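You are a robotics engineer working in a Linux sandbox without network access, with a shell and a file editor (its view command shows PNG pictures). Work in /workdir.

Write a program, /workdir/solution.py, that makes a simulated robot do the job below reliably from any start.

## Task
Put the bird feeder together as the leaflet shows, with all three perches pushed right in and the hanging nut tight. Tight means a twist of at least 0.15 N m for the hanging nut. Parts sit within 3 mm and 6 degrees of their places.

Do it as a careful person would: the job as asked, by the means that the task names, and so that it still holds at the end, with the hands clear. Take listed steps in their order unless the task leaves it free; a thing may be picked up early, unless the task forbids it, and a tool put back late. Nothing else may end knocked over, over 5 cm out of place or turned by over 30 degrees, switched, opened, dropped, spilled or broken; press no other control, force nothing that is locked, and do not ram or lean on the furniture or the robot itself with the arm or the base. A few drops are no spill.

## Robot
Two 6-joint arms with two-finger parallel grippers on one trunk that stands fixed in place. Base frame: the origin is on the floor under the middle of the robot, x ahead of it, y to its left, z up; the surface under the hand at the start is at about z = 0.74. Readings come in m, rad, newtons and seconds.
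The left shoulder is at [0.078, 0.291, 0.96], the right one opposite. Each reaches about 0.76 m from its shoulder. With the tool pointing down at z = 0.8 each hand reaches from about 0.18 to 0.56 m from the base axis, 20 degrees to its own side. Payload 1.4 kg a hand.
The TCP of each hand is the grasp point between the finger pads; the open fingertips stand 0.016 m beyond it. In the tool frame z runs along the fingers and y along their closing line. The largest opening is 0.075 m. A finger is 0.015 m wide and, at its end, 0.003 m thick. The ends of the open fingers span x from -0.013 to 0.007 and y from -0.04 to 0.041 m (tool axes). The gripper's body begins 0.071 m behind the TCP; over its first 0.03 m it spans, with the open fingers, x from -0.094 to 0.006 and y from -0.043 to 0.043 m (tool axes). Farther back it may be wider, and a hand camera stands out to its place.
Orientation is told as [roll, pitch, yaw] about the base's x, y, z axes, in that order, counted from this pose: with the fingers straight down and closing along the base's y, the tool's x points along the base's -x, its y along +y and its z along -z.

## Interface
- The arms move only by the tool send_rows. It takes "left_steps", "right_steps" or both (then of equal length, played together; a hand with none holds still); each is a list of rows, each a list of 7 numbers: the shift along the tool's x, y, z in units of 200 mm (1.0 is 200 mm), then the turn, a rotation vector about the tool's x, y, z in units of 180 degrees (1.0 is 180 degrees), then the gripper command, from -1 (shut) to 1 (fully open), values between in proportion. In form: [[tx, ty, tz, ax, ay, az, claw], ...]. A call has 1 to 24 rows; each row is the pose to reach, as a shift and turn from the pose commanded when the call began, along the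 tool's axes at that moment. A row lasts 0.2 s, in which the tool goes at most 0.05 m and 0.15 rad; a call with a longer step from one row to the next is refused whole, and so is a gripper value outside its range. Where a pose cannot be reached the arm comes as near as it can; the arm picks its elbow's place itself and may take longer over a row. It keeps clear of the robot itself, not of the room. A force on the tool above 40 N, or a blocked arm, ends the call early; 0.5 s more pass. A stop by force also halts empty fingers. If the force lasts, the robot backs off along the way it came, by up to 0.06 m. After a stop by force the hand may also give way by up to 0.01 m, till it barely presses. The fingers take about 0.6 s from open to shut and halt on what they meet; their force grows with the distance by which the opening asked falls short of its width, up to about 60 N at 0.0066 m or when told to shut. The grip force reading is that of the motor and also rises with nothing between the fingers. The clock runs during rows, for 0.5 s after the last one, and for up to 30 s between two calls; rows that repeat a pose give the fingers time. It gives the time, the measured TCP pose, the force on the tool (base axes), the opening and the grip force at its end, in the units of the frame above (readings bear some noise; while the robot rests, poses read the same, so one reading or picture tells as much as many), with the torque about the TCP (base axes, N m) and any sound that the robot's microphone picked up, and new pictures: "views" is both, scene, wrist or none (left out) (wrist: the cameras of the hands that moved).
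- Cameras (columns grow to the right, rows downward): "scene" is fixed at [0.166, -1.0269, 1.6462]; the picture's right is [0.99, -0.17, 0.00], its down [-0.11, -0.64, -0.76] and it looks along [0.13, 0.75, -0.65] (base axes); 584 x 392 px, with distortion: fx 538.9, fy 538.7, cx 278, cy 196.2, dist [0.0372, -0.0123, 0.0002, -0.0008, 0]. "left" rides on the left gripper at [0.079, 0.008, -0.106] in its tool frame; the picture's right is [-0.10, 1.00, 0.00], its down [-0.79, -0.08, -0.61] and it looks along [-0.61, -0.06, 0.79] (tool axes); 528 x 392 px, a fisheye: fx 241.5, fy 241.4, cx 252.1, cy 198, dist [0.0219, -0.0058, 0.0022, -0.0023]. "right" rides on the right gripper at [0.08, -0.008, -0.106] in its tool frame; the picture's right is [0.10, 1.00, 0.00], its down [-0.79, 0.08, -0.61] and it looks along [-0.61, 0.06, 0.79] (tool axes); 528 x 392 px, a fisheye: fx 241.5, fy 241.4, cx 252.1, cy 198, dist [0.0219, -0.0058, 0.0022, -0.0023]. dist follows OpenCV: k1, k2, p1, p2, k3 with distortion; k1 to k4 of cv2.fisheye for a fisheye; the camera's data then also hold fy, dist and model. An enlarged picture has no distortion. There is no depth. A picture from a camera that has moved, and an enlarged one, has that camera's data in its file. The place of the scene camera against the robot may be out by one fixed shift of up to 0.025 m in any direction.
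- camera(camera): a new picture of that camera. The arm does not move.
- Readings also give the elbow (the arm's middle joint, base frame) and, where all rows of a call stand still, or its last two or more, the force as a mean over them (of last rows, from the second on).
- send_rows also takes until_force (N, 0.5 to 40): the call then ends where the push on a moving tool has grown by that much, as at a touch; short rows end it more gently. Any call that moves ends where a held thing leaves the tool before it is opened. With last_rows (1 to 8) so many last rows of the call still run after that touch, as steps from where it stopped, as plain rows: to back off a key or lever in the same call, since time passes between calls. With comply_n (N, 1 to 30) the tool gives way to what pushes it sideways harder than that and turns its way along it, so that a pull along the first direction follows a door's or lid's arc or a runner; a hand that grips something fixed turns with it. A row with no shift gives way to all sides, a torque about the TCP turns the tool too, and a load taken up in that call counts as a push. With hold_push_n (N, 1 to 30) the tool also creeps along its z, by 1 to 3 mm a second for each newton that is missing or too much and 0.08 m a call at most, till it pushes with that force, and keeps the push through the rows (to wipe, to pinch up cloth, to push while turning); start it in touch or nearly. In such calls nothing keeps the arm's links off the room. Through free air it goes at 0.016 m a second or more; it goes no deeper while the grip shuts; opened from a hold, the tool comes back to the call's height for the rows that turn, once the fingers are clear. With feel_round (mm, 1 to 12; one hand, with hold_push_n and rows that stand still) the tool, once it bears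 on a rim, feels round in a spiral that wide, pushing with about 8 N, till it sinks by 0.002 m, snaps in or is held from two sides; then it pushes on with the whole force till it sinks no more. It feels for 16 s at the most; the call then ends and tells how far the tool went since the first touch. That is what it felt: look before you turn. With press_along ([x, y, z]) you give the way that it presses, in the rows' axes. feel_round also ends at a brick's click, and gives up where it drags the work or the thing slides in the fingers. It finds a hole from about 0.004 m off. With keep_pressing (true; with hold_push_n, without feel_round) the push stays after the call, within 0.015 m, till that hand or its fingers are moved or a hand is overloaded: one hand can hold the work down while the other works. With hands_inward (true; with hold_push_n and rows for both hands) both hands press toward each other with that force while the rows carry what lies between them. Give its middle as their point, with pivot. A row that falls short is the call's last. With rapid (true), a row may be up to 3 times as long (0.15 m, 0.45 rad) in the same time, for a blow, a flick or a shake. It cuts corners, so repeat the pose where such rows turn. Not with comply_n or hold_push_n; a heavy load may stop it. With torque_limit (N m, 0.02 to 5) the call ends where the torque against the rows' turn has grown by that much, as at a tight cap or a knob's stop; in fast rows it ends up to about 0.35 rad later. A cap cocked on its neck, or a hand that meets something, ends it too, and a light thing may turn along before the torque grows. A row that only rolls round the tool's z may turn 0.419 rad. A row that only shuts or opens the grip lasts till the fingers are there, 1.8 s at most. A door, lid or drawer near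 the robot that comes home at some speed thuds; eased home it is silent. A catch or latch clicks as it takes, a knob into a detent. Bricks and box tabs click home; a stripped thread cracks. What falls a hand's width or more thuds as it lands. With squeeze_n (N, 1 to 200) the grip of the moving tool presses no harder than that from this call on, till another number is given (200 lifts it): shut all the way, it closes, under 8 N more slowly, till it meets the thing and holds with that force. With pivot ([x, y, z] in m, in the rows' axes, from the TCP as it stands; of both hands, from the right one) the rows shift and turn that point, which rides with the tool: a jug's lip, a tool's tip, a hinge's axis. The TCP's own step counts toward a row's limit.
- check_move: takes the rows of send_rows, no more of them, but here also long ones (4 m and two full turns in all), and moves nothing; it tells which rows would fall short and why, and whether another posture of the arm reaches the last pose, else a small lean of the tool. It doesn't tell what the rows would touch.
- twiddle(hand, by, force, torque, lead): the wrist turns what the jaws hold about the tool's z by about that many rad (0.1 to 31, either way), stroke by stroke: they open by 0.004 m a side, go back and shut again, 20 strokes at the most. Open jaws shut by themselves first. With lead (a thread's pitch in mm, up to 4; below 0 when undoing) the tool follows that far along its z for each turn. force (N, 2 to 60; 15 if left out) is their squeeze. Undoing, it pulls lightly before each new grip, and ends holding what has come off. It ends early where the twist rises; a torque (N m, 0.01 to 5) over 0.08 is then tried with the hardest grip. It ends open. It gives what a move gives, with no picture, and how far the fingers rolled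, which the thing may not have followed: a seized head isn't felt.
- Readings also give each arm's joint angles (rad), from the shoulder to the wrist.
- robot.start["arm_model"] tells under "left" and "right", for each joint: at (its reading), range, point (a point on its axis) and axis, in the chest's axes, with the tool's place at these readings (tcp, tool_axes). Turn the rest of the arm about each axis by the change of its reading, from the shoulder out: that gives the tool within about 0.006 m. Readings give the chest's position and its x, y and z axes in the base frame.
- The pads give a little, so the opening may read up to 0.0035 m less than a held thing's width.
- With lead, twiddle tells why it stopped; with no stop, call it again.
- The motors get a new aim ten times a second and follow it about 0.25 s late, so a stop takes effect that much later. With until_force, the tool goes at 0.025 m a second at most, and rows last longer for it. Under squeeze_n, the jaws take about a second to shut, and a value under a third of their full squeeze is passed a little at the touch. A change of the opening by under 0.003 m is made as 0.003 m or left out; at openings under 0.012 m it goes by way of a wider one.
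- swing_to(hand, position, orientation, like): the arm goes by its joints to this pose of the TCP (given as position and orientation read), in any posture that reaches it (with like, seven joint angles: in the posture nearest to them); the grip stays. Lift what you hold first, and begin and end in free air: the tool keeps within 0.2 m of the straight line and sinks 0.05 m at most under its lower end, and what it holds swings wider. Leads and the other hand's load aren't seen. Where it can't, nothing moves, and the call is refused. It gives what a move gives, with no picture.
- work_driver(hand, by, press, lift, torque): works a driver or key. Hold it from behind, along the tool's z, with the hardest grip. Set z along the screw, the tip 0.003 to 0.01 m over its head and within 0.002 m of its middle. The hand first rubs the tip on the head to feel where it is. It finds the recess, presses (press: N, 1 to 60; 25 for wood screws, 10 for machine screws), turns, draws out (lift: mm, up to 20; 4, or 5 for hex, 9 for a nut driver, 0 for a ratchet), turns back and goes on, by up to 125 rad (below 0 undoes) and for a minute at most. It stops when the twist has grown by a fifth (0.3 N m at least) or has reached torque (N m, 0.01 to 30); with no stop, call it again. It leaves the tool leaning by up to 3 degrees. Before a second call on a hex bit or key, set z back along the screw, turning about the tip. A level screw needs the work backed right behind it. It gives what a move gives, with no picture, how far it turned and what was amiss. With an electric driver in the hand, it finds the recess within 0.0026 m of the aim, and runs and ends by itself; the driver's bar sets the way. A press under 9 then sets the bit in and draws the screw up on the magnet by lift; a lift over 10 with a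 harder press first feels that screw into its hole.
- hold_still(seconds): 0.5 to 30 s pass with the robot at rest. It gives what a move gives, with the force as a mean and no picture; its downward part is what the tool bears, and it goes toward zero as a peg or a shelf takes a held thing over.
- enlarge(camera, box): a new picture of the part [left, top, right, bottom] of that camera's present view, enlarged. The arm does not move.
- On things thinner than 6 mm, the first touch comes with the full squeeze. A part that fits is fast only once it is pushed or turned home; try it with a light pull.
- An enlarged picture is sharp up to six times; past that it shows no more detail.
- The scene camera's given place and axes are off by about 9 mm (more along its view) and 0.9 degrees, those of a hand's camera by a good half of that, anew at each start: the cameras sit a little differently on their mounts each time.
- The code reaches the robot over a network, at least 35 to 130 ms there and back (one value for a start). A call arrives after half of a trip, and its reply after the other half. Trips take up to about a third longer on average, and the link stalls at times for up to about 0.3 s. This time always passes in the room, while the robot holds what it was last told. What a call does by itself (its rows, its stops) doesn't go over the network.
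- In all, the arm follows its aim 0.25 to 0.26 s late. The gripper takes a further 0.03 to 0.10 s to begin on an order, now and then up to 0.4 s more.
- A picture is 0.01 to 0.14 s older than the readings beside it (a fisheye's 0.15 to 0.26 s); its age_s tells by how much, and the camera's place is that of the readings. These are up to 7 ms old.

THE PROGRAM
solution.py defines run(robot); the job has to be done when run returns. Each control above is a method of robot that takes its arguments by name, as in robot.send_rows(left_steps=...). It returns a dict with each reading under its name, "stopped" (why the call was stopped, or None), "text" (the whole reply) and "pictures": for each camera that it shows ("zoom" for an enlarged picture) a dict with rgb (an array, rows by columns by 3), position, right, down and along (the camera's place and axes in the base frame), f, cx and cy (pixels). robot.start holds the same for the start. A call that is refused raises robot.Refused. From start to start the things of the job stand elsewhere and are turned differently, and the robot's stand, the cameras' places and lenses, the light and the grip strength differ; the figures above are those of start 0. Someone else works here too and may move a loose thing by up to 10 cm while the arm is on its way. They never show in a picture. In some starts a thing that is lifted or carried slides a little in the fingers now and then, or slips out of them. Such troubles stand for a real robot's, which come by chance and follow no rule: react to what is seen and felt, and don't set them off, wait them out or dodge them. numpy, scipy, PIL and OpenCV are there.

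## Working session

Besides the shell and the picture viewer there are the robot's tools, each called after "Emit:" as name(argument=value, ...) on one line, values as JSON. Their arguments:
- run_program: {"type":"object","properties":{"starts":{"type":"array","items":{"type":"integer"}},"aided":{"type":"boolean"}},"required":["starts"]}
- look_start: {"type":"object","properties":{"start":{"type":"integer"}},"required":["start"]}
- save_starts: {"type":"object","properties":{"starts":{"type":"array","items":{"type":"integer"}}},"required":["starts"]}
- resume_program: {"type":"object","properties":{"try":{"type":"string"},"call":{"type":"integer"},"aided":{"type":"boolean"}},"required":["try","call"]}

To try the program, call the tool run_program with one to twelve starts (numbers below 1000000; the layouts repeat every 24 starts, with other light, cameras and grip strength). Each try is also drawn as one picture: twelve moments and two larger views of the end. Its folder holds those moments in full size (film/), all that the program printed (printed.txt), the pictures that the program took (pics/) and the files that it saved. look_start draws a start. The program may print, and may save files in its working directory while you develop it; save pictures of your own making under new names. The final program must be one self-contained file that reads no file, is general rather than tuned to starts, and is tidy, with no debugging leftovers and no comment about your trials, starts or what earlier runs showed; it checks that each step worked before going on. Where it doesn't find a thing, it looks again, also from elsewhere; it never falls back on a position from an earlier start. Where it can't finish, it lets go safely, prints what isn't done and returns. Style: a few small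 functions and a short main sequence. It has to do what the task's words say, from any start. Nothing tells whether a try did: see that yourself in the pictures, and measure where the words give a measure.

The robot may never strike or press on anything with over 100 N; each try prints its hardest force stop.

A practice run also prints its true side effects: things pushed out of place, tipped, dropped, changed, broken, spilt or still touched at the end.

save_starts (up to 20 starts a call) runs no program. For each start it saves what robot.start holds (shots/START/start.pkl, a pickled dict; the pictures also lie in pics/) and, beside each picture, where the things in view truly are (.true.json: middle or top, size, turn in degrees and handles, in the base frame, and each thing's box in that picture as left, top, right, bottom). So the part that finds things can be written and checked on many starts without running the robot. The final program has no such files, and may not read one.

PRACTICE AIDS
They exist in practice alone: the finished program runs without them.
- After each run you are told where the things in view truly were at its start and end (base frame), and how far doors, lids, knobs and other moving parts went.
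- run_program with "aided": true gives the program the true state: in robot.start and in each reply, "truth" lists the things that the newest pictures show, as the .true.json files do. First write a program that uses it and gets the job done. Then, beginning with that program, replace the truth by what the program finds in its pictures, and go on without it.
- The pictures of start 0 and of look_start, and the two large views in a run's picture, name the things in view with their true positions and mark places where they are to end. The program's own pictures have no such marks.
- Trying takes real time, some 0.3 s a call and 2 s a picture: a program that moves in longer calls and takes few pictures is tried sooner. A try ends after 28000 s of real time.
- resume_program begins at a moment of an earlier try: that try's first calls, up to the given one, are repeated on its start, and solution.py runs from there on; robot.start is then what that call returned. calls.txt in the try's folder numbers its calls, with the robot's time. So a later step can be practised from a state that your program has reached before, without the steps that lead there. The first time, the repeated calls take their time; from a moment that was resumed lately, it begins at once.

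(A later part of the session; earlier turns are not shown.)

Emit:
resume_program(try="071_start38", call=410, aided=true)

```text
start 38: the program ran to its end; ended at 797 s after 35 calls; force stops 0; side effects: none; picture: runs/073_start38/film.png
truly, at the start (base frame, m): feeder dish middle [0.511, 0.084, 0.84], turned 113.0 degrees; seed cone middle [0.372, 0.009, 0.762], turned -27.0 degrees; port collar middle [0.484, 0.429, 0.778], turned -168.0 degrees; perch middle [0.421, -0.115, 0.763], turned -90.0 degrees; perch middle [0.421, -0.175, 0.763], turned -90.0 degrees; perch middle [0.421, -0.235, 0.763], turned -90.0 degrees; seed tube middle [0.301, 0.114, 0.788], turned -61.0 degrees; feeder roof middle [0.524, -0.358, 0.765], turned -94.0 degrees; hanging nut middle [0.526, -0.254, 0.758], turned 16.0 degrees; bird feeder parts board middle [0.49, 0.055, 0.751], turned -90.0 degrees; coffee bean beaker middle [0.49, -0.7, 0.92], turned 90.0 degrees; sponge middle [0.635, -0.605, 0.896]
truly, at the end (base frame, m): feeder dish middle [0.451, 0.015, 0.84], turned 49.0 degrees; seed cone middle [0.45, 0.015, 0.776], turned 79.0 degrees; port collar middle [0.443, 0.011, 0.792], turned -71.0 degrees; perch middle [0.463, 0.08, 0.785], turned 171.0 degrees; perch middle [0.421, -0.175, 0.763], turned -90.0 degrees; perch middle [0.421, -0.235, 0.763], turned -90.0 degrees; seed tube middle [0.371, 0.124, 0.791], turned -49.0 degrees; feeder roof middle [0.524, -0.358, 0.765], turned -94.0 degrees; hanging nut middle [0.527, -0.254, 0.758], turned 15.0 degrees; bird feeder parts board middle [0.49, 0.055, 0.751], turned -90.0 degrees; coffee bean beaker middle [0.49, -0.7, 0.92], turned 90.0 degrees; sponge middle [0.635, -0.605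, 0.896]
437 trouble: the left arm did not get there
t
    r=_att(action,b,*a); truth(b); return r
  File "/workdir/dev/feeder.py", line 1985, in attempt
    action(bench, *details)
    ~~~~~~^^^^^^^^^^^^^^^^^
  File "/workdir/dev/feeder.py", line 1976, in do_step
    step(bench, part)
    ~~~~^^^^^^^^^^^^^
  File "/workdir/dev/feeder.py", line 1782, in fit_perch
    pick(arm, perch, hold)
    ~~~~^^^^^^^^^^^^^^^^^^
  File "/workdir/dev/feeder.py", line 1512, in pick
    grasp(arm, part, hold)
    ~~~~~^^^^^^^^^^^^^^^^^
  File "solution.py", line 14, in g
    if part.kind is PERCH: stop()
                           ~~~~^^
  File "solution.py", line 10, in stop
    def stop(*a): raise SystemError
                  ^^^^^^^^^^^^^^^^^
SystemError
```

```bash
cd /workdir; ls runs | tail -5; awk '$1>=425 && $1<=442' runs/073*/log.txt | cut -c1-260 | head -80
```

```text
069_start37
070_start38
071_start38
072_start38
073_start38
 425  766.4    send 5 aim0-j0 [-3. 12.  3. -2. -6. -4.] first-aim0 [ -0.   3.  18. -20.  14.   0.] last-j0 [ -5.  29.  68. -85.  11.  -2.] last-j [-4.  9.  7. -4.  3.  1.] [0.8, -0.4, 0.8] [-0.01, 0.04, -0.01] 0.0374
 426  768.4    send 6 aim0-j0 [-3.  9.  7. -4.  3.  1.] first-aim0 [0. 0. 0. 0. 0. 0.] last-j0 [-3.  9.  7. -4.  3.  1.] last-j [-3. 10.  7. -2.  7.  2.] [-0.3, 0.1, 1.3] [-0.12, 0.07, -0.02] 0.0054
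 426  768.4    grip l 0.0054 [-0.3, 0.1, 1.3]
 427  769.9    send 4 aim0-j0 [-3. 10.  7. -2.  7.  2.] first-aim0 [  0. -12. -12. -23.  12.  -0.] last-j0 [ -3. -32. -33. -77.  47.   1.] last-j [ -4. -30. -30. -75.  41.   3.] [0.5, -1.7, -4.9] [-0.12, 0.12, -0.02] 0.0054
 428  771.5    send 5 aim0-j0 [-4. 11. 10.  0.  1.  4.] first-aim0 [ -0. -28. -30.  22.  -0.  -0.] last-j0 [ -4. -30. -72.  87.   1.   4.] last-j [ -1. -15. -18.  30.   2.   3.] [0.2, 0.0, -11.5] [-0.04, 0.03, 0.03] 0.0054
 429  771.5 see L dish ok agree 0.87 chi 0.8 size 193 [ 1.1  0.2  1.3 -0.2 -0.1  0.6] 0.3s
 429  771.5 > set_down left dish [[0.0, 0.0, 1.0], [0.44, 0.01, 0.75]]
 430  776.9    send 14 aim0-j0 [ -2. -10. -11.   6.   2.   4.] first-aim0 [ 18.  39. -27.   5. -17. -31.] last-j0 [ 273.  403. -746.  238. -229. -448.] last-j [  3.  16. -13.   9.  -5.  -3.] [-2.4, 1.3, -11.9] [-0.03, 0.02, 0.0] 0.0054
 431  780.2    send 13 aim0-j0 [ 3. 13. -9.  6. -5. -3.] first-aim0 [ 13.   4.  28. -23.  -9. -15.] last-j0 [ 259.   54.  213. -245. -180. -310.] last-j [  0.  18.   3.  -6. -10. -10.] [0.3, -0.3, -10.1] [0.0, -0.01, 0.01] 0.0054
 432  780.2 see L dish ok agree 0.92 chi 4.3 size 191 [-1.8  1.8 -4.3  0.6  0.5 -0.2] 0.3s
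 433  781.8    send 2 aim0-j0 [-1. 15.  0. -5. -6. -6.] first-aim0 [ -6.  -1.  41. -50.  -7.  14.] last-j0 [ -7.  14.  41. -55. -12.   8.] last-j [ -2.  12.   8. -15.  -7.   4.] [0.5, 0.3, -9.8] [0.05, 0.01, 0.01] 0.0054
 434  782.8    send 2 aim0-j0 [-2. 12.  8. -6. -7.  4.] first-aim0 [  0.   0.   0. -10.   0.   0.] last-j0 [ -2.  12.   8. -16.  -7.   4.] last-j [ -3.  11.   8. -13.  -8.   4.] [-0.8, 0.4, -11.1] [0.03, 0.01, 0.04] 0.0054
 435  784.5    send 5 aim0-j0 [-3. 11.  8. -6. -7.  4.] first-aim0 [-0.  3.  8. -9. -0. -0.] last-j0 [ -3.  18.  42. -52.  -8.   2.] last-j [ -2.  14.  28. -19.  -6.   3.] [0.7, 0.4, -4.0] [0.02, 0.16, -0.02] 0.0054
 435  784.5 > let_go 
 436  785.9    send 4 aim0-j0 [-2. 13.  9. -6. -6.  3.] first-aim0 [ 0. 18. 13. 31. -1.  1.] last-j0 [ -2.  72.  54.  99. -10.   5.] last-j [-2. 70. 46. 99. -3.  3.] [0.9, 0.1, 4.3] [-0.01, 0.14, 0.0] 0.0054
 437  787.4   reply send_rows None ["left hand out of reach, approached as far as the arm can: row 1 (row 1: the arm can't take that pose from this posture; short by 0.0 m and 0.087 rad)"]
 437  787.4    send 3 aim0-j0 [-2. 11.  2. -6.  1.  0.] first-aim0 [0. 0. 0. 0. 0. 0.] last-j0 [-2. 11.  2. -6.  1.  0.] last-j [-1. 12.  4. -7. -0. -0.] [0.8, -0.2, 1.1] [0.0, 0.0, 0.04] 0.0385
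 437  787.4 !! trouble: the left arm did not get there
 437  787.4    at [('attempt', 1985), ('do_step', 1976), ('fit_perch', 1781), ('prepare', 1684), ('arrange', 1649), ('set_down', 1607), ('let_go', 1577), ('open_for', 1482), ('grip', 872), ('send', 802)]
 438  791.5    send 12 aim0-j0 [0. 0. 0. 0. 0. 0.] first-aim0 [-12. -46.  15.  62. -10.  20.] last-j0 [-146. -542.   99.  894.  -64.  220.] last-j [  -4.   63. -146.   84.   -4.   14.] [1.7, -1.4, 0.1] [-0.01, 0.03, 0.01] 0.0385
 439  794.1    send 10 aim0-j0 [-3. 13. -9.  6. -4.  6.] first-aim0 [ -50.   81. -126.   55.   21.  -26.] last-j0 [-611.  147.  -18.  -72.  106. -253.] last-j [ 12.  24.  -2. -13.  11.   2.] [0.0, 0.1, 0.4] [0.03, -0.01, 0.02] 0.0385
 440  794.1 see L dish ok agree 0.76 chi 6.8 size 200 [ 1.3  4.4 -1.3  0.5 -0.3  0.2] 0.5s
 441  794.1 see R roof ok agree 0.89 chi 7.7 size 179 [ 0.8  0.8 -0.4  0.1 -0.1 -2.6] 0.2s
 442  794.1 see L tube ok agree 0.86 chi 0.8 size 80 [-0.5 -0.6 -0.3 -0.1  0.1  0. ] 0.2s
```

```bash
cd /workdir; cat solution.py; wc -l src/*.py; cat src/d_arm.py
```

```text
import sys; sys.path.insert(0,'/workdir/dev')
import full
from full import *
_s=F.Arm.send
def s(self,aims,loaded,**k):
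    a0,j0=self.aim,self.joints
    try: return _s(self,aims,loaded,**k)
    finally: log('   send',len(aims),'aim0-j0',((a0-j0)*1e3).round(),'first-aim0',((aims[0]-a0)*1e3).round(),'last-j0',((aims[-1]-j0)*1e3).round(),'last-j',((aims[-1]-self.joints)*1e3).round(),G.reply[self.side+'_force'],G.reply[self.side+'_wrist_torque'],self.gap)
F.Arm.send=s
def stop(*a): raise SystemError
def run(robot):
    F.grasp0=F.grasp
    def g(arm,part,hold):
        if part.kind is PERCH: stop()
        return F.grasp0(arm,part,hold)
    F.grasp=g
    full.main(robot,('071',3),4)
   286 src/a_geometry.py
   235 src/b_belief.py
   230 src/c_vision.py
   308 src/d_arm.py
   334 src/e_look.py
   296 src/f_handle.py
   251 src/g_perch.py
    70 src/h_job.py
  2010 total


# ---------------------------------------------------------------- moving

ARMS_APART = 0.035                                 # the robot itself keeps its arms about this far from each other
JOINT_CHOICES = np.arange(1, 64)[:, None] >> np.arange(6) & 1
STIFFNESS = array([80, 80, 80, 10, 10, 10])        # of the joints, in N m per rad


class Arm(Hand):
    """Drives one arm. `aim` is where its motors are told to be; they stick within `friction` of it."""

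    def __init__(self, bench, side):
        super().__init__(bench.belief, bench.robot.start, side)
        self.bench, self.claw, self.outward = bench, 1.0, 1 if side == "left" else -1
        self.read(tool_pose(bench.robot.start, side))
        self.aim, self.friction = self.joints, array([3, 8, 5.5, 6, 6.5, 6]) / 1000
        self.gripped, self.burden = 0.0, 0.0       # the width and the weight of what it holds
        self.shunned = []                          # postures in which the present step went wrong

    @property
    def other(self):
        return next(arm for arm in self.bench.arms if arm is not self)

    @property
    def held(self):
        return [part for part in self.bench.parts if part.known and part.rides_on(self)]

    def send(self, aims, loaded, **options):
        """Plays joint aims as rows, and tells whether a limit ended them. Only a load keeps a long lead."""
        way = np.vstack([self.aim, *aims])
        poses = self.linkage.forward(way + self.strain(way, self.burden * Z))
        steps = twist_between(SAME, inv(poses[0]) @ poses[1:])
        rows = np.c_[steps[:, :3] / 0.2, steps[:, 3:] / pi, np.full(len(steps), self.claw)].tolist()
        try:
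            reply = self.bench.robot.send_rows(**{self.side + "_steps": rows}, **options)
        except self.bench.robot.Refused as why:
            self.aim = self.joints
            raise Trouble("a move was refused: %s" % why)
        self.read(tool_pose(reply, self.side))
        self.gap = reply[self.side + "_finger_gap"]
        fell_short = "out of reach" in reply["text"]
        lead = (aims[-1] - self.joints) * (not reply["stopped"] and not fell_short)
        self.aim = self.joints + (lead if loaded else np.clip(lead, -self.friction, self.friction))
        for part in self.held:
            if part.parent is self and (self.gap < 0.6 * self.gripped or "left the tool" in reply["text"]):
                self.burden = 0
                part.lose()
                raise Slip("the %s slipped out" % part.kind.name)
        if fell_short:
            raise Trouble("the %s arm did not get there" % self.side)
        if reply["stopped"] and not options.keys() & {"torque_limit", "until_force"}:
            raise Trouble("the %s arm was stopped: %s" % (self.side, reply["stopped"]))
        return bool(reply["stopped"])

    def strain(self, joints, force):
        """How far ahead each joint has to be aimed for the fingertips to push with this force."""
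        return self.linkage.screws(joints, 0.01 * Z)[..., :3] @ force / STIFFNESS

    def follow(self, path, pace=1.0, push=None, rows=1, **options):
        """Follows a dense path of joint angles at a share of the top speed, aiming ahead by each joint's friction.
        Where it is to touch something, `push` is the force on that. Tells whether a limit ended the move."""
        if not np.isfinite(path).all():
            raise Trouble("the %s arm cannot reach" % self.side)
        steps = twist_between(*(self.linkage.forward(p) for p in (path[:-1], path[1:])))
        effort = np.max([norm(steps[:, :3]) / 0.04, norm(steps[:, 3:]) / 0.12, abs(np.diff(path, axis=0)).max(1) / 0.17], 0)
        clock = np.r_[0, np.cumsum(effort / pace + 1e-9)]
        count = max(int(clock[-1]) + 1, rows)
        ticks = np.r_[0.4, np.arange(1, count), count - 0.4, count] if count > 1 else np.ones(1)
        marks = np.stack([np.interp(np.r_[0, ticks] / count * clock[-1], clock, joint) for joint in path.T], 1)
        lead, aims = self.aim - self.joints, []
        for before, joints in zip(marks, marks[1:]):
            lead = np.where(abs(joints - before) > 0.0007, np.sign(joints - before) * self.friction, lead)
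            aims.append(joints + lead + (0 if push is None else self.strain(joints, push)))
        aims += aims[-1:] * (3 if count > 3 else 1)
        return any(self.send(aims[first:first + 22], push is not None or first + 22 < len(aims), **options)
                   for first in range(0, len(aims), 22))

    def line(self, goal):
        """The joint angles along the straight way to this pose."""
        path = self.joints_for(nudge(self.pose, np.linspace(0, 1, 25)[:, None] * twist_between(self.pose, goal)))
        return np.vstack([self.joints, path[1:]])

    def glide(self, goal, pace=0.4, push=None):
        self.follow(self.line(goal), pace, push)

    def press(self, force):
        self.send([self.aim + share * self.strain(self.joints, force) for share in (0.3, 0.6, 1, 1)], True)

    def bear(self, weight):
        """Takes up or gives back a weight on the spot, as the soft joints would else sag or spring back."""
        aim = self.aim
        if weight != self.burden:
            self.press((weight - self.burden) * Z)
        self.aim, self.burden = aim, weight

    def settle(self, goal, within=MM, point=np.zeros(3), axis=Z):
        """Glides to a pose, and trims until this point of the tool is close to its place, above all across the axis.
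        As each joint that moves lands a little off, it moves only those that are worth it."""
        weights = np.diag([1, 1, 1, 0.04, 0.04, 0.04]) - np.pad(0.55 * np.outer(axis, axis), (0, 3))
        stuck = 0
        for attempt in range(8):
            miss = weights @ twist_between(self.pose @ frame(point), goal @ frame(point))
            if norm(miss) < within * (1 + 0.06 * attempt) or stuck == 2:
                return
            rates = weights @ self.linkage.screws(self.joints, point).T * JOINT_CHOICES[:, None]
            turns = np.linalg.pinv(rates) @ miss
            costs = norm((rates @ turns[..., None])[..., 0] - miss) ** 2 + (rates ** 2).sum((1, 2)) * 0.003 ** 2
            start, lead = self.joints, self.aim - self.joints
            path = self.line(goal) if norm(miss) > 4 * MM else array([start, start + turns[costs.argmin()]])
            self.follow(path, 0.4)
            left = weights @ twist_between(self.pose @ frame(point), goal @ frame(point))
            stuck = (stuck + 1) * (left @ miss > 0.7 * miss @ miss)
            way = np.sign(path[-1] - start) * (abs(path[-1] - start) > 0.0007)
            short = np.clip((path[-1] - self.joints) * way, -0.01, 0.01) * (way * lead < 0)
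            self.friction = np.clip(self.friction + 0.1 * short, 0.001, 0.016)

    def grip(self, gap, squeeze=30):
        """Opens the fingers to this gap, or shuts them with this force."""
        self.claw = float(np.clip(2 * gap / OPEN - 1, -1, 1))
        self.send([self.aim] * (3 if gap else 6), not gap, squeeze_n=squeeze)

    def balls(self, joints, gaps):
        """Spheres round hand and arm, some room to spare included: their centres for each posture, and radii."""
        links = frame(self.values[:3]) @ self.linkage.links(joints + self.bias(joints))
        finger = np.vstack([FINGER_BALLS + [0, gap / 2, 0, 0] for gap in gaps])
        hand = np.vstack([finger, finger * [1, -1, 1, 1], PALM_BALLS + [0, 0, 0, 0.002]])
        points, wrist = self.linkage.points, self.linkage.wrist
        forward = unit(points[4] - wrist)
        centres = [apply(links[:, 1], np.linspace(points[1], points[2], 4)[1:3]),
                   apply(links[:, 2], np.linspace(points[2], points[3], 5)),
                   apply(links[:, 3], array([wrist + 0.068 * forward, points[3] + 0.045 * forward])),
                   apply(links[:, 5] @ self.linkage.tool, hand[:, :3])]
        return np.concatenate(centres, 1), np.r_[np.full(9, 0.052), hand[:, 3]]

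    def clearance(self, joints, gaps=None, part=None):
        """For each posture, the least room round this arm with what it holds, or with these gaps at this part."""
        centres, radii = self.balls(joints, gaps or [self.gap])
        if self.held and part is None:
            skin = apply(inv(self.pose), np.vstack([apply(held.pose, held.kind.skin) for held in self.held]))
            centres = np.concatenate([centres, apply(self.pose_at(joints), skin)], 1)
            radii = np.r_[radii, np.zeros(len(skin))]
        room = np.minimum(self.bench.distance(centres, self.held + [part]), self.other.distance(centres) - ARMS_APART)
        upper_arm, offsets = centres[:, 1:2] - centres[:, :1], centres[:, 7:] - centres[:, :1]
        shares = np.clip((offsets * upper_arm).sum(-1) / norm(upper_arm) ** 2, -1, 2)
        room[:, 7:] = np.minimum(room[:, 7:], norm(offsets - shares[..., None] * upper_arm) - 0.044)
        return (room - radii).min(1)

    def distance(self, points):
        """How far points are from this arm."""
        centres, radii = self.balls(self.joints[None], [self.gap])
        return (cdist(centres[0], points.reshape(-1, 3)) - radii[:, None]).min(0).reshape(points.shape[:-1])

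    def leeway(self, joints):
        """How far each posture is from the joints' limits and from a stretched elbow."""
        low, high = self.linkage.limits.T
        return np.nan_to_num(np.minimum(np.minimum(joints - low, high - joints).min(-1), 0.43 * joints[..., 2] ** 2), nan=-1)

    def way_out(self, poses):
        """The freest short path away from one of these poses: up, back along the fingers, or toward the shoulder."""
        paths = []
        for pose in poses:
            back, home = -pose[:3, 2], unit((self.linkage.points[0] - pose[:3, 3]) * [1, 1, 0])
            paths += [self.joints_for(shift(unit(way), np.linspace(0, 0.045, 16)) @ pose)
                      for way in (Z, back, Z + back, 3 * Z + home, Z + home)]
        paths = [path for path in paths if self.leeway(path).min() > 0]
        if not paths:
            raise Trouble("the %s arm has no way out" % self.side)
        return max(paths, key=lambda path: np.minimum(self.clearance(path[::3]), 0.004).sum()
                   + 0.02 * min(self.leeway(path).min(), 0.1))

    def withdraw(self):
        self.follow(self.way_out([self.pose]), 0.4)

    def rate(self, poses, gaps, part, slack=0.0):
        """Marks from 0 to 1 for each row of stations: 0 if one is out of reach or touches something.
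        A plan that is under way may have some slack."""
        joints = self.joints_for(poses.reshape(-1, 4, 4)).reshape(poses.shape[:-2] + (6,))
        marks = np.clip((self.leeway(joints).min(-1) - 0.04 + 5 * slack) / 0.3, 0, 1) ** 0.5
        marks *= abs(np.diff(np.nan_to_num(joints), axis=-2)).max((-1, -2), initial=0) < 1
        for posture in self.shunned:
            marks *= 1 - 0.85 * np.exp(-(norm(np.nan_to_num(joints) - posture).min(-1) / 0.4) ** 2)
        for station in range(poses.shape[-3])[::-1]:
            alive = marks > 0
            if alive.any():
                room = self.clearance(joints[alive, station], gaps, part)
                marks[alive] *= np.clip((room - 0.002 + slack) / 0.01, 0, 1) ** 0.4
        return marks

    def levelled(self, joints, ups, heights=None):
        """These postures with the tool leant so that these directions in it point up, and at these heights."""
        poses = self.pose_at(joints)
        poses[:, :3, :3] = rot(np.cross((poses[:, :3, :3] @ ups[..., None])[..., 0], Z)) @ poses[:, :3, :3]
        if heights is not None:
            poses[:, 2, 3] = heights
        return self.joints_for(poses)

    def route(self, goal, room, scatter):
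        """The legs of a way to these joint angles that keeps this room, or as much as its ends allow; or None.
        What is held stays level if it is to end so."""
        ends, dice = array([self.joints, goal]), self.bench.dice
        tips, tight = self.pose_at(ends), self.clearance(ends) - 0.002
        level = self.held and norm(tips[0, 2, :3] - tips[1, 2, :3]) < 0.2

        def is_free(path):
            away = cdist(self.pose_at(path)[:, :3, 3], tips[:, :3, 3])
            return self.clearance(path) >= np.minimum((tight + 0.15 * away).min(1), room)

        def between(a, b):
            path = np.linspace(a, b, int(abs(a - b).max() / 0.025) + 2)
            rows = np.linspace(*self.pose_at(array([a, b]))[:, 2], len(path))
            return self.levelled(path, unit(rows[:, :3]), rows[:, 3]) if level else path

        def is_open(a, b):
            path = between(a, b)
            return self.leeway(path).min() > min(self.leeway(ends).min() - 0.005, 0.05) and is_free(path).all()

        if is_open(*ends):
            return [between(*ends)]
        mixed = ends[0] + dice.uniform(0, 1, (600, 6)) * (ends[1] - ends[0]) + dice.normal(0, scatter, (600, 6))
        for _ in range(2 * bool(level)):
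            mixed = self.levelled(mixed[self.leeway(mixed) > 0], tips[0, 2, :3])
        nodes = np.vstack([self.joints_for(chain(shift(Z, 0.015 * np.arange(1, 9) ** 1.33), tips)), mixed])
        nodes = nodes[self.leeway(nodes) > 0.07]
        nodes = np.vstack([ends, nodes[is_free(nodes)][:90]])
        cost, proven = cdist(nodes, nodes) + 0.2, set()
        for _ in range(400):
            before, way = dijkstra(cost, indices=0, return_predecessors=True)[1], [1]
            while before[way[0]] >= 0:
                way.insert(0, before[way[0]])
            if len(way) == 1:
                break
            for a, b in set(zip(way, way[1:])) - proven:
                if not is_open(nodes[a], nodes[b]):
                    cost[a, b] = cost[b, a] = 0
                    break
                proven.add((a, b))
            else:
                return [between(nodes[a], nodes[b]) for a, b in zip(way, way[1:])]
        return None

    def travel(self, goal):
        """Goes to a pose through free air."""
        if not self.try_travel(goal):
            self.shunned.append(np.nan_to_num(self.joints_for(goal)))
            raise Trouble("no free way for the %s arm" % self.side)

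    def try_travel(self, goal):
        joints = self.joints_for(goal)
        possible = self.leeway(joints) > 0 and self.clearance(joints[None])[0] > -0.008
        for room, scatter in ((0.02, 0.3), (0.015, 0.6), (0.01, 0.2)) * int(possible):
            if legs := self.route(joints, room, scatter):
                for leg in legs:
                    self.follow(leg, 0.7 if self.held else 1)
                return True
        return False


class Bench:
    """The robot, its arms, the parts, and the room round them."""
    PLATFORM = array([(-0.2, -0.44, 0.80), (0.168, 0.44, 0.862)])
    POST = array([(-0.025, -0.025, 0.8), (0.025, 0.025, 1.6)])
    SIDES = 0.56

    def __init__(self, robot):
        self.robot, self.belief, self.dice = robot, Belief(), np.random.default_rng(0)
        self.parts = [Part(self.belief, kind) for kind in (DISH, ROOF, COLLAR, CONE, TUBE, PERCH, PERCH, PERCH, NUT)]
        self.dish, self.roof, self.collar, self.cone, self.tube, *self.perches, self.nut = self.parts
        self.rod, self.lugs = Part(self.belief, ROD, self.dish, shift(Z, ROD_TOP)), Part(self.belief, LUGS, self.dish)
        self.arms = self.left, self.right = Arm(self, "left"), Arm(self, "right")
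        self.cradles = [Part(self.belief, CRADLES) for _ in self.perches]
        self.board = array([(0.17, -0.5), (0.7, 0.5)])
        self.calibrated = False                    # until then, the arms stay above all parts
        self.good = 0.15                           # a plan with this mark is not worth moving things for

    def outside(self, points):
        """How far points are beyond the board's edge."""
        return (abs(points[..., :2] - self.board.mean(0)) - np.ptp(self.board, axis=0) / 2).max(-1)

    def ground(self, points):
        """The height of the board, or of the table beside it, under these points."""
        return np.interp(self.outside(points), (-0.005, 0.012), (BOARD, TABLE))

    def room(self, points):
        """How far points are from the ground, the robot, the side tables, and the leaflet behind the board."""
        (x, y, z), foot = points.T, self.board[1, 0] + 0.015 if self.calibrated else 0.515
        for u, v, _ in (part.middle for part in self.parts if part.known and part.strayed):
            foot = np.maximum(foot, u + 0.03 - 3 * (y - v) ** 2)
        leaflet = np.maximum(0.9 * (foot - x) + 0.43 * (z - BOARD), z - 1.01)
        robot = [norm(points - np.clip(points, *corners)) for corners in (self.PLATFORM, self.POST)]
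        floor = self.ground(points) if self.calibrated else BOARD + ROD_TOP
        return np.min([z - floor + 0.0015, leaflet, np.maximum(self.SIDES - abs(y), z - 0.98), *robot], 0)

    def distance(self, points, ignored=(), room=True):
        """How far points are from the parts and cradles where they were last seen, and from the room.
        Long distances come out too short."""
        cylinders = [(part.pose @ pose, *sizes) for part in self.parts + self.cradles
                     if part not in ignored for pose, *sizes in part.kind.bulk]
        shape, points = points.shape[:-1], points.reshape(-1, 3)
        least = self.room(points) if room else np.full(len(points), np.inf)
        for pose, radius, low, high, bore in cylinders:
            away = cdist(apply(pose, Z[None] * (low + high) / 2), points)[0] - np.hypot(radius, (high - low) / 2)
            near = np.flatnonzero(away < np.minimum(least, 0.075))
            u, v, w = apply(inv(pose), points[near]).T
            out, beyond = np.maximum(np.hypot(u, v) - radius, bore - np.hypot(u, v)), np.maximum(low - w, w - high)
            away[near] = np.where((out > 0) & (beyond > 0), np.hypot(out, beyond), np.maximum(out, beyond))
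            least = np.minimum(least, away)
        return least.reshape(shape)
```

```bash
cd /workdir; awk '$1>=433 && $1<=440' runs/072*/log.txt | cut -c1-260 | head -30; ls runs/073*/ | head -20; sed -n 430,442p runs/073*/calls.txt | cut -c1-300
```

```text
 433  783.2    send 5 aim0-j0 [  2. -12.   5.  -4.  -7.   7.] first-aim0 [  0.  -5.  11. -12. -10.   7.] last-j0 [  4. -29.  48. -63. -58.  45.] last-j [  4. -14.  14. -31. -34.  15.] [1.9, 0.5, -5.6] [0.0, 0.02, 0.01] 0.0054
 434  784.3    send 2 aim0-j0 [  3. -14.   9.  -6.  -7.   6.] first-aim0 [  2.   0.   5. -25. -27.   9.] last-j0 [  5. -14.  14. -31. -34.  15.] last-j [  5. -10.   7. -24. -33.  14.] [1.2, 0.4, -5.7] [0.11, 0.05, -0.03] 0.0054
 435  785.4    send 2 aim0-j0 [  3. -10.   7.  -6.  -7.   6.] first-aim0 [  2.  28. -18. -18. -26.   8.] last-j0 [  5.  17. -11. -24. -33.  14.] last-j [ -2.   7. -12.   4.  15.  -2.] [-4.2, 2.7, -9.5] [0.13, 0.0, 0.02] 0.0054
 436  786.4    send 2 aim0-j0 [-2.  7. -9.  4.  7. -2.] first-aim0 [ -6. -27.  -3.  11.  22. -13.] last-j0 [ -8. -20. -12.  15.  29. -14.] last-j [ -5. -17. -12.  13.  26.  -8.] [2.2, -1.9, -10.4] [-0.01, -0.02, 0.03] 0.0054
 437  787.5    send 2 aim0-j0 [ -3. -13. -10.   6.   7.  -6.] first-aim0 [-1. -4. -2.  8. 19. -2.] last-j0 [ -5. -17. -12.  13.  26.  -8.] last-j [ -5. -17. -12.  13.   9.  -8.] [1.1, -0.6, -9.7] [-0.04, 0.0, 0.05] 0.0054
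 438  789.1    send 5 aim0-j0 [ -3. -14. -10.   6.   7.  -6.] first-aim0 [ -0.   0.  23. -16.   0.  -0.] last-j0 [ -5. -12.  31. -28.   9.  -8.] last-j [ -2.  -7.  19. -16.  12.  -8.] [1.8, -2.2, -6.0] [-0.03, 0.11, -0.05] 0.0054
 438  789.1 > let_go 
 439  790.6    send 3 aim0-j0 [-2. -7. 10. -6.  7. -6.] first-aim0 [0. 0. 0. 0. 0. 0.] last-j0 [-2. -7. 10. -6.  7. -6.] last-j [-2. 29. 16. 86.  4. -5.] [-1.4, -0.5, -1.3] [0.04, -0.03, 0.0] 0.0385
 439  790.6 REFUSED send_rows row 1 steps farther than a row can; nothing moved
 439  790.6    send 6 aim0-j0 [-2. 29. 16. 86.  4. -5.] first-aim0 [ -0. -45. -46. -57.  -0.  -0.] last-j0 [  -2.    8. -180.  182.    4.   -5.] last-j [  -2.    8. -180.  182.    4.   -5.] [-1.4, -0.5, -1.3] [0.04, -0.03, 0.0] 0.0385
 439  790.6 !! trouble: a move was refused: row 1 steps farther than a row can; nothing moved
 439  790.6    at [('attempt', 1967), ('do_step', 1958), ('fit_perch', 1763), ('prepare', 1666), ('arrange', 1631), ('set_down', 1589), ('let_go', 1560), ('withdraw', 913), ('follow', 823), ('<genexpr>', 823), ('send', 787)]
 440  791.9    send 2 aim0-j0 [0. 0. 0. 0. 0. 0.] first-aim0 [  -0.  -21. -149.  152.   -0.   -0.] last-j0 [  -0.  -21. -149.  152.   -0.   -0.] last-j [-3.  8.  9. 13. -2.  1.] [3.9, -1.9, 1.2] [0.01, -0.01, 0.02] 0.0385
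calls.txt
ck_s3.pkl
film
film.png
log.txt
m
pics
printed.txt
solution.py
430 776.9 s send_rows
431 780.2 s send_rows
432 780.3 s enlarge
433 781.8 s send_rows
434 782.8 s send_rows
435 784.5 s send_rows
436 785.9 s send_rows
437 787.4 s send_rows
438 791.5 s send_rows
439 794.1 s send_rows
440 794.2 s enlarge
441 795.0 s enlarge
442 795.3 s enlarge
```

```bash
cd /workdir; cat src/f_handle.py
```

```text
# ---------------------------------------------------------------- handling

ROUND = spin(Z, angles(18))
FEEDER_WEIGHT = 10                                 # in newtons; the loose parts weigh next to nothing


class Grip:
    """Ways to hold a part: poses of the tool in its frame, turns that leave it the same, width, squeeze,
    how much wider the fingers open, poses that are second best, and poses for a part that has fallen over."""

    def __init__(self, poses, turns, width, squeeze, slack=22, makeshift=(), righting=()):
        self.poses, self.worth = array([*poses, *makeshift]), np.repeat([1, 0.4], [len(poses), len(makeshift)])
        self.righting = array([*poses, *righting])
        self.turns, self.width, self.squeeze = turns, width * MM, squeeze
        self.gap = min((width + slack) * MM, OPEN)

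    def holds(self, arm):
        return arm.claw == -1 and abs(arm.gap - self.width + 0.001) < 0.004


def tip_grips(heights, tilts, yaws=0.0, across=SAME):
    """Poses of the tool that hold with the ends of the fingers at these heights of a part's axis."""
    return chain(shift(Z, array(heights) * MM), across, hand_poses(0 * Z, yaws, array(tilts) * DEG), shift(Z, -0.01))


def side_grips(heights, tilts):
    """Tip grips in which the hand leans toward the part's x, with its camera on top or below."""
    return np.vstack([tip_grips(heights, tilts), tip_grips(heights, -array(tilts), pi)])


GRIPS = {
    DISH: Grip(tip_grips((160, 177), (-30, -15, 0), angles(18)), SAME[None], 6, 60),
    CONE: Grip(np.vstack([tip_grips(9.5, (12, 16, 20)), tip_grips(11, (-10, -25))]), ROUND, 38, 35,
               righting=side_grips((6, 10), (30, 40, 50, 65, 75, 85, 95, 110, 135))),
    COLLAR: Grip(tip_grips(46, (-30, 12, 16, 20), angles(18)[:6]), THIRDS, 56, 55,
                 righting=side_grips((30, 46), (45, 60, 75, 90, 135))),
    PERCH: Grip(tip_grips(49.5, (-25, -15, -5, 5, 12), pi, inv(LYING)), spin(Z, angles(36)), 12, 60, 8,
                tip_grips(49.5, (-10, 0), (0, pi), inv(LYING)) @ shift(Z, -0.004)),
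    TUBE: Grip(tip_grips((55, 70), (-55, -40, -25, -10)), ROUND, 54.6, 20, righting=side_grips(55, (45, 60, 75))),
    ROOF: Grip(tip_grips(26, (-45, -30, -15, 0, 12)), ROUND, 25.2, 45),
    NUT: Grip(tip_grips(6, (-130, -110, -95, -80, -70, 70, 90, 110, 130)), ROUND, 26, 45, 18,
              righting=side_grips(6, (25, 40))),
}


def rate_ways(arm, part, way, holds, grip=None):
    """The marks for bringing a part along a way, for each turn and hold."""
    grip = grip or GRIPS[part.kind]
    return arm.rate(way @ (grip.turns[:, None] @ holds)[:, :, None], [grip.gap, grip.width], part)


def approach(tools, length):
    """These poses of the tool, drawn back as steeply as the pads allow."""
    across = tools[..., :3, 1]
    return frame(unit(Z - across * across[..., 2:]) * length) @ tools


def rate_grasps(arm, part, holds):
    """The marks for taking a part where it is, for each turn and hold."""
    grip = GRIPS[part.kind]
    tools = part.pose @ grip.turns[:, None] @ holds
    return arm.rate(np.stack([approach(tools, 0.045), tools], 2), [grip.gap, grip.width], part)


def from_over(pose):
    return shift(Z, array([0.045, 0])) @ pose


def plan_carry(bench, part, way, detour=0.0):
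    """The mark, arm and hold for picking a part up and bringing it along a way. A hold that can only be taken
    after the part has been moved counts with the share `detour`."""
    plans, holds = [], GRIPS[part.kind].poses
    ends = [rate_ways(arm, part, way, holds).max(0) * GRIPS[part.kind].worth for arm in bench.arms]
    for arm, marks in zip(bench.arms, array(ends)):
        if marks.any():
            marks[marks > 0] *= rate_grasps(arm, part, holds[marks > 0]).max(0)
        plans.append((marks.max(), arm, holds[marks.argmax()]))
    if detour * np.max(ends) > best(plans)[0]:
        lifted = max(rate_grasps(arm, part, holds).max() for arm in bench.arms)
        plans.append((detour * np.max(ends) * lifted ** 0.3, None, None))
    return best(plans)


def open_for(arm, part, joints):
    """Opens the fingers round a part, a little wider than they need if there is room in this posture."""
    gaps = np.minimum(GRIPS[part.kind].gap + array([0, 0.005, 0.01]), OPEN)
    arm.grip(max(gaps, key=lambda gap: gap + min(3 * (arm.clearance(joints[None], [gap], part)[0] - 0.002), 0)))


def grasp(arm, part, hold):
    """Shuts the hand on a part."""
    grip, marks = GRIPS[part.kind], rate_grasps(arm, part, hold[None])
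    if not marks.any():
        raise Trouble("the %s arm cannot reach the %s" % (arm.side, part.kind.name))
    hold = grip.turns[marks.argmax()] @ hold
    open_for(arm, part, arm.joints_for(part.pose @ hold))
    arm.travel(approach(part.pose @ hold, 0.045))
    for length in (0.02, 0):
        if not look(arm, part):
            raise Trouble("cannot see the " + part.kind.name)
        arm.settle(approach(part.pose @ hold, length), 1.3 * MM + 0.1 * length)
    arm.grip(0, grip.squeeze)
    if not grip.holds(arm):
        raise Trouble("missed the " + part.kind.name)
    part.picked_at, arm.gripped = None if part.strayed else part.pose, arm.gap
    part.place(arm, inv(hold), spread(0.1, 0.4, 0.1, 1, 0.1, 1))
    allow_slide(part, 2)


def allow_slide(part, size):
    """Allows that a held part has slid by some millimetres, and as many degrees, between the pads."""
    part.loosen(spread(*size * array([1, 0.1, 1, 0.3, 1.3, 0.3])), shift(Z, 0.01))
    part.loosen(spread(0, 0, 0, 0, 0, 1.3 * size * bool(part.kind.period)), part.local)


def pick(arm, part, hold, lift=0.045):
    grasp(arm, part, hold)
    arm.bear(FEEDER_WEIGHT * (part.kind is DISH))
    arm.settle(shift(Z, lift) @ arm.pose, 3 * MM)
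    if not look(arm, part):
        raise Trouble("lost the " + part.kind.name)


class Track:
    """A straight way of a held part along the z of a frame fixed on another part; stations are heights on it."""

    def __init__(self, arm, part, base, frames, stations):
        self.arm, self.part, self.base, grip = arm, part, base, GRIPS[part.kind]
        ways = base.pose @ chain(frames, grip.turns)[:, None] @ shift(Z, array(stations))
        marks = arm.rate(ways @ inv(part.local), [grip.gap, grip.width], part, 4 * MM)
        if marks.max() == 0:
            raise Trouble("the %s arm cannot bring the %s there" % (arm.side, part.kind.name))
        self.frame = chain(frames, grip.turns)[marks.argmax()]
        self.up = (base.pose @ self.frame)[2, :3] * [1, 1, 0]
        self.aside = shift(self.up, 0.8 * MM)      # a level part dips as it starts to move

    def tool(self, height, sway=SAME):
        return self.base.pose @ self.frame @ shift(Z, height) @ self.aside @ sway @ inv(self.part.local)

    @property
    def height(self):
        return (inv(self.base.pose @ self.frame) @ self.part.pose)[2, 3]

    def settle(self, height, within):
        self.arm.settle(self.tool(height), within, self.part.local[:3, 3], self.part.pose[:3, 2])

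    def sink(self, stop):
        """Goes down in short steps as long as the part follows; tells whether it got there."""
        for k, height in enumerate(np.r_[np.arange(self.height - 0.006, stop, -0.006), stop - 0.002, stop - 0.003]):
            self.arm.glide(self.tool(height), 0.25, -min(k, 1) * self.part.pose[:3, 2])
            if self.height < stop + 0.001 or self.height > height + 0.0045:
                break
        return self.height < stop + 0.002

    def wiggle(self, stop):
        """Presses lightly while it leads the part round in a spiral, and turns a keyed one to and fro;
        tells whether the part then goes down."""
        t = np.linspace(0, 1, 100)
        spiral = 2.5 * MM * np.sin(pi * t ** 1.5) * np.exp(8j * pi * t)
        turns = np.sin(6 * pi * t) * 3.5 * DEG * (self.part.kind is COLLAR)
        poses = self.tool(self.height, frame(np.c_[spiral.real, spiral.imag, 0 * t], np.outer(turns, Z)))
        self.arm.follow(self.arm.joints_for(poses), 0.25, -3.5 * self.part.pose[:3, 2], rows=28)
        return self.sink(stop)

    def probe(self, start, stop):
        """Tries again from this height, a little aside or turned; tells whether the part went down anywhere."""
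        first, ring = self.aside, np.arctan2(self.up[1], self.up[0]) + array([0, 1, -1, 2, -2, 3]) * pi / 3
        asides = frame(2.7 * MM * np.c_[np.cos(ring), np.sin(ring), 0 * ring])
        for aside in spin(Z, array([2.5, -2.5, 5, -5]) * DEG) if self.part.kind is COLLAR else asides:
            self.arm.glide(self.tool(start), 0.25, 0 * Z)
            self.aside = first @ aside
            self.settle(start, MM)
            if self.sink(stop):
                return True
        self.aside = first
        return False


def let_go(arm, part, parent):
    arm.bear(0)
    part.attach(parent)
    open_for(arm, part, arm.joints)
    arm.withdraw()


def look_over(arm, parts):
    """Looks at parts that stand together, from half above; tells whether the first was seen."""
    watch_over(arm, parts[0].middle * [1, 1, 0] + Z * (BOARD + 0.04))
    return [look(arm, part) for part in parts][0]


def find_lugs(arm):
    """Looks closely at the lugs, which alone show how the dish is turned."""
    dish, lugs = arm.bench.dish, arm.bench.lugs
    if look_over(arm, [dish]) and (picture := photograph(arm, lugs)):
        dish.loosen(spread(0, 0, 0, 0, 0, 3))
        measure(arm, lugs, picture, [lugs.pose])
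        dish.local, lugs.local = lugs.pose, SAME


def set_down(arm, part, goals):
    """Sets a held part down at the easiest of these poses."""
    grip = GRIPS[part.kind]
    goals = chain(goals, grip.turns)
    marks = arm.rate(from_over(goals[:, None]) @ inv(part.local), [grip.gap, grip.width], part, 4 * MM)
    goal = goals[marks.argmax()]
    arm.travel(shift(Z, 0.02) @ goal @ inv(part.local))
    allow_slide(part, 2)
    look(arm, part)
    arm.settle(shift(Z, 0.009) @ goal @ inv(part.local), 2 * MM)
    arm.glide(shift(Z, -0.002) @ goal @ inv(part.local), 0.15)
    let_go(arm, part, None)
    part.rest_again(5)
    part.strayed = False
    if not look_over(arm, [other for other in (arm.bench.collar,) if other.parent is part] + [part]):
        part.lose()
        take_stock(arm.bench, [part])


def any_spots(bench):
    return bench.dice.uniform([bench.board[0, 0], -0.35, -pi], [bench.board[1, 0], 0.35, pi], (900, 3))


def free_places(bench, part, spots, tilt=None):
    """The poses for those spots (x, y, yaw) at which a part, with all that rides on it, would stand free on the board:
    at rest, or at this tilt."""
    rest = part.kind.lying(np.arccos(part.kind.rest[2, 2]) if tilt is None else tilt)
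    load = [other for other in bench.parts if other.known and other.rides_on(part)]
    skin = apply(rest @ inv(part.pose), np.vstack([apply(other.pose, other.kind.skin) for other in load]))
    skin = np.vstack([skin * [share, share, 1] for share in (0.3, 0.65, 1)])
    on_board = (abs(spots[:, :2] - bench.board.mean(0)) < BOARD_SIZE / 2 - 0.6 * part.kind.bulk[0][1] - 0.015).all(1)
    poses = frame(spots[on_board] * [1, 1, 0] + Z * BOARD, spots[on_board] * Z)
    standing = apply(poses, skin[skin[:, 2] < 0.09])
    room = np.minimum(bench.distance(standing, load, room=False), bench.distance(standing + 0.03 * Z, load))
    return poses[room.min(1, initial=1) > 0.012] @ rest


def arrange(bench, part, mark):
    """Moves a part to the place on the board that gets the best mark, unless its mark is good already."""
    here, spots, top, chosen = part.local, any_spots(bench), 1.5 * mark(), None
    for _ in range(3 * int(top < 1.5 * bench.good)):
        for goal in free_places(bench, part, spots)[:120]:
            part.local = goal
            worth = mark()
            part.local = here
            if worth > top:
                ease, arm, hold = plan_carry(bench, part, from_over(goal))
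                if worth * ease ** 0.3 > top:
                    top, chosen = worth * ease ** 0.3, (arm, hold, goal)
        spots = bench.dice.normal(spot_of(chosen[2], part.kind), [0.02, 0.02, 0.25], (25, 3)) if chosen else any_spots(bench)
    if chosen:
        arm, hold, goal = chosen
        pick(arm, part, hold, 0.02)
        set_down(arm, part, goal)
        park(arm)


def is_amiss(bench, part):
    """Whether a part has fallen over, or into the dish."""
    tilt = np.arccos(np.clip(part.pose[2, 2], -1, 1)) - np.arccos(part.kind.rest[2, 2])
    return part.strayed and not part.parent and (abs(tilt) > 10 * DEG or norm((part.middle - bench.dish.middle)[:2]) < 0.08)


def pick_up_fallen(bench, part):
    """Sets a part that is amiss back on the board: at rest, or leaning so little that it rights itself,
    or else at least in a better place to do so."""
    kind, holds, plans = part.kind, GRIPS[part.kind].righting, []
    takes = [rate_grasps(arm, part, holds).max(0) for arm in bench.arms]
    leans = [lean * DEG for lean in (20, 35, 50) if kind.rest is SAME and lean < 25 + 30 * (kind in (CONE, ROOF))]
    for rank, tilt in enumerate([None, *leans, *(fall for fall in kind.falls if kind.rest is SAME and abs(fall) > 1)]):
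        for goal in free_places(bench, part, any_spots(bench), tilt)[:40]:
            for arm, take in zip(bench.arms, takes):
                if take.any():
                    marks = rate_ways(arm, part, from_over(goal), holds[take > 0]).max(0) * take[take > 0]
                    worth = marks.max() * 0.4 ** rank / (1 + 3 * norm(goal[:2, 3] - part.middle[:2]))
                    plans.append((worth, arm, holds[take > 0][marks.argmax()], goal))
    if not any(plan[0] for plan in plans):
        raise Trouble("cannot pick up the fallen " + kind.name)
    _, arm, hold, goal = best(plans)
    on_rod = norm((part.middle - bench.dish.middle)[:2]) < 0.02
    pick(arm, part, hold, BOARD + ROD_TOP + 0.01 - part.pose[2, 3] if on_rod else 0.045)
    set_down(arm, part, goal)
    park(arm)


def prepare(bench, part, plan, outlook=lambda: 1):
    """Moves the feeder, while its rod is free, and then the part, if that makes for a better plan; gives the plan."""
    if not bench.roof.rides_on(bench.dish):
        arrange(bench, bench.dish, lambda: (ahead := outlook()) and ahead * plan(0.15)[0])
    arrange(bench, part, lambda: plan(0)[0])
    mark, *how = plan(0)
    if mark == 0 or outlook() == 0:
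        raise Trouble("there is no room or reach for the " + part.kind.name)
    return how
```

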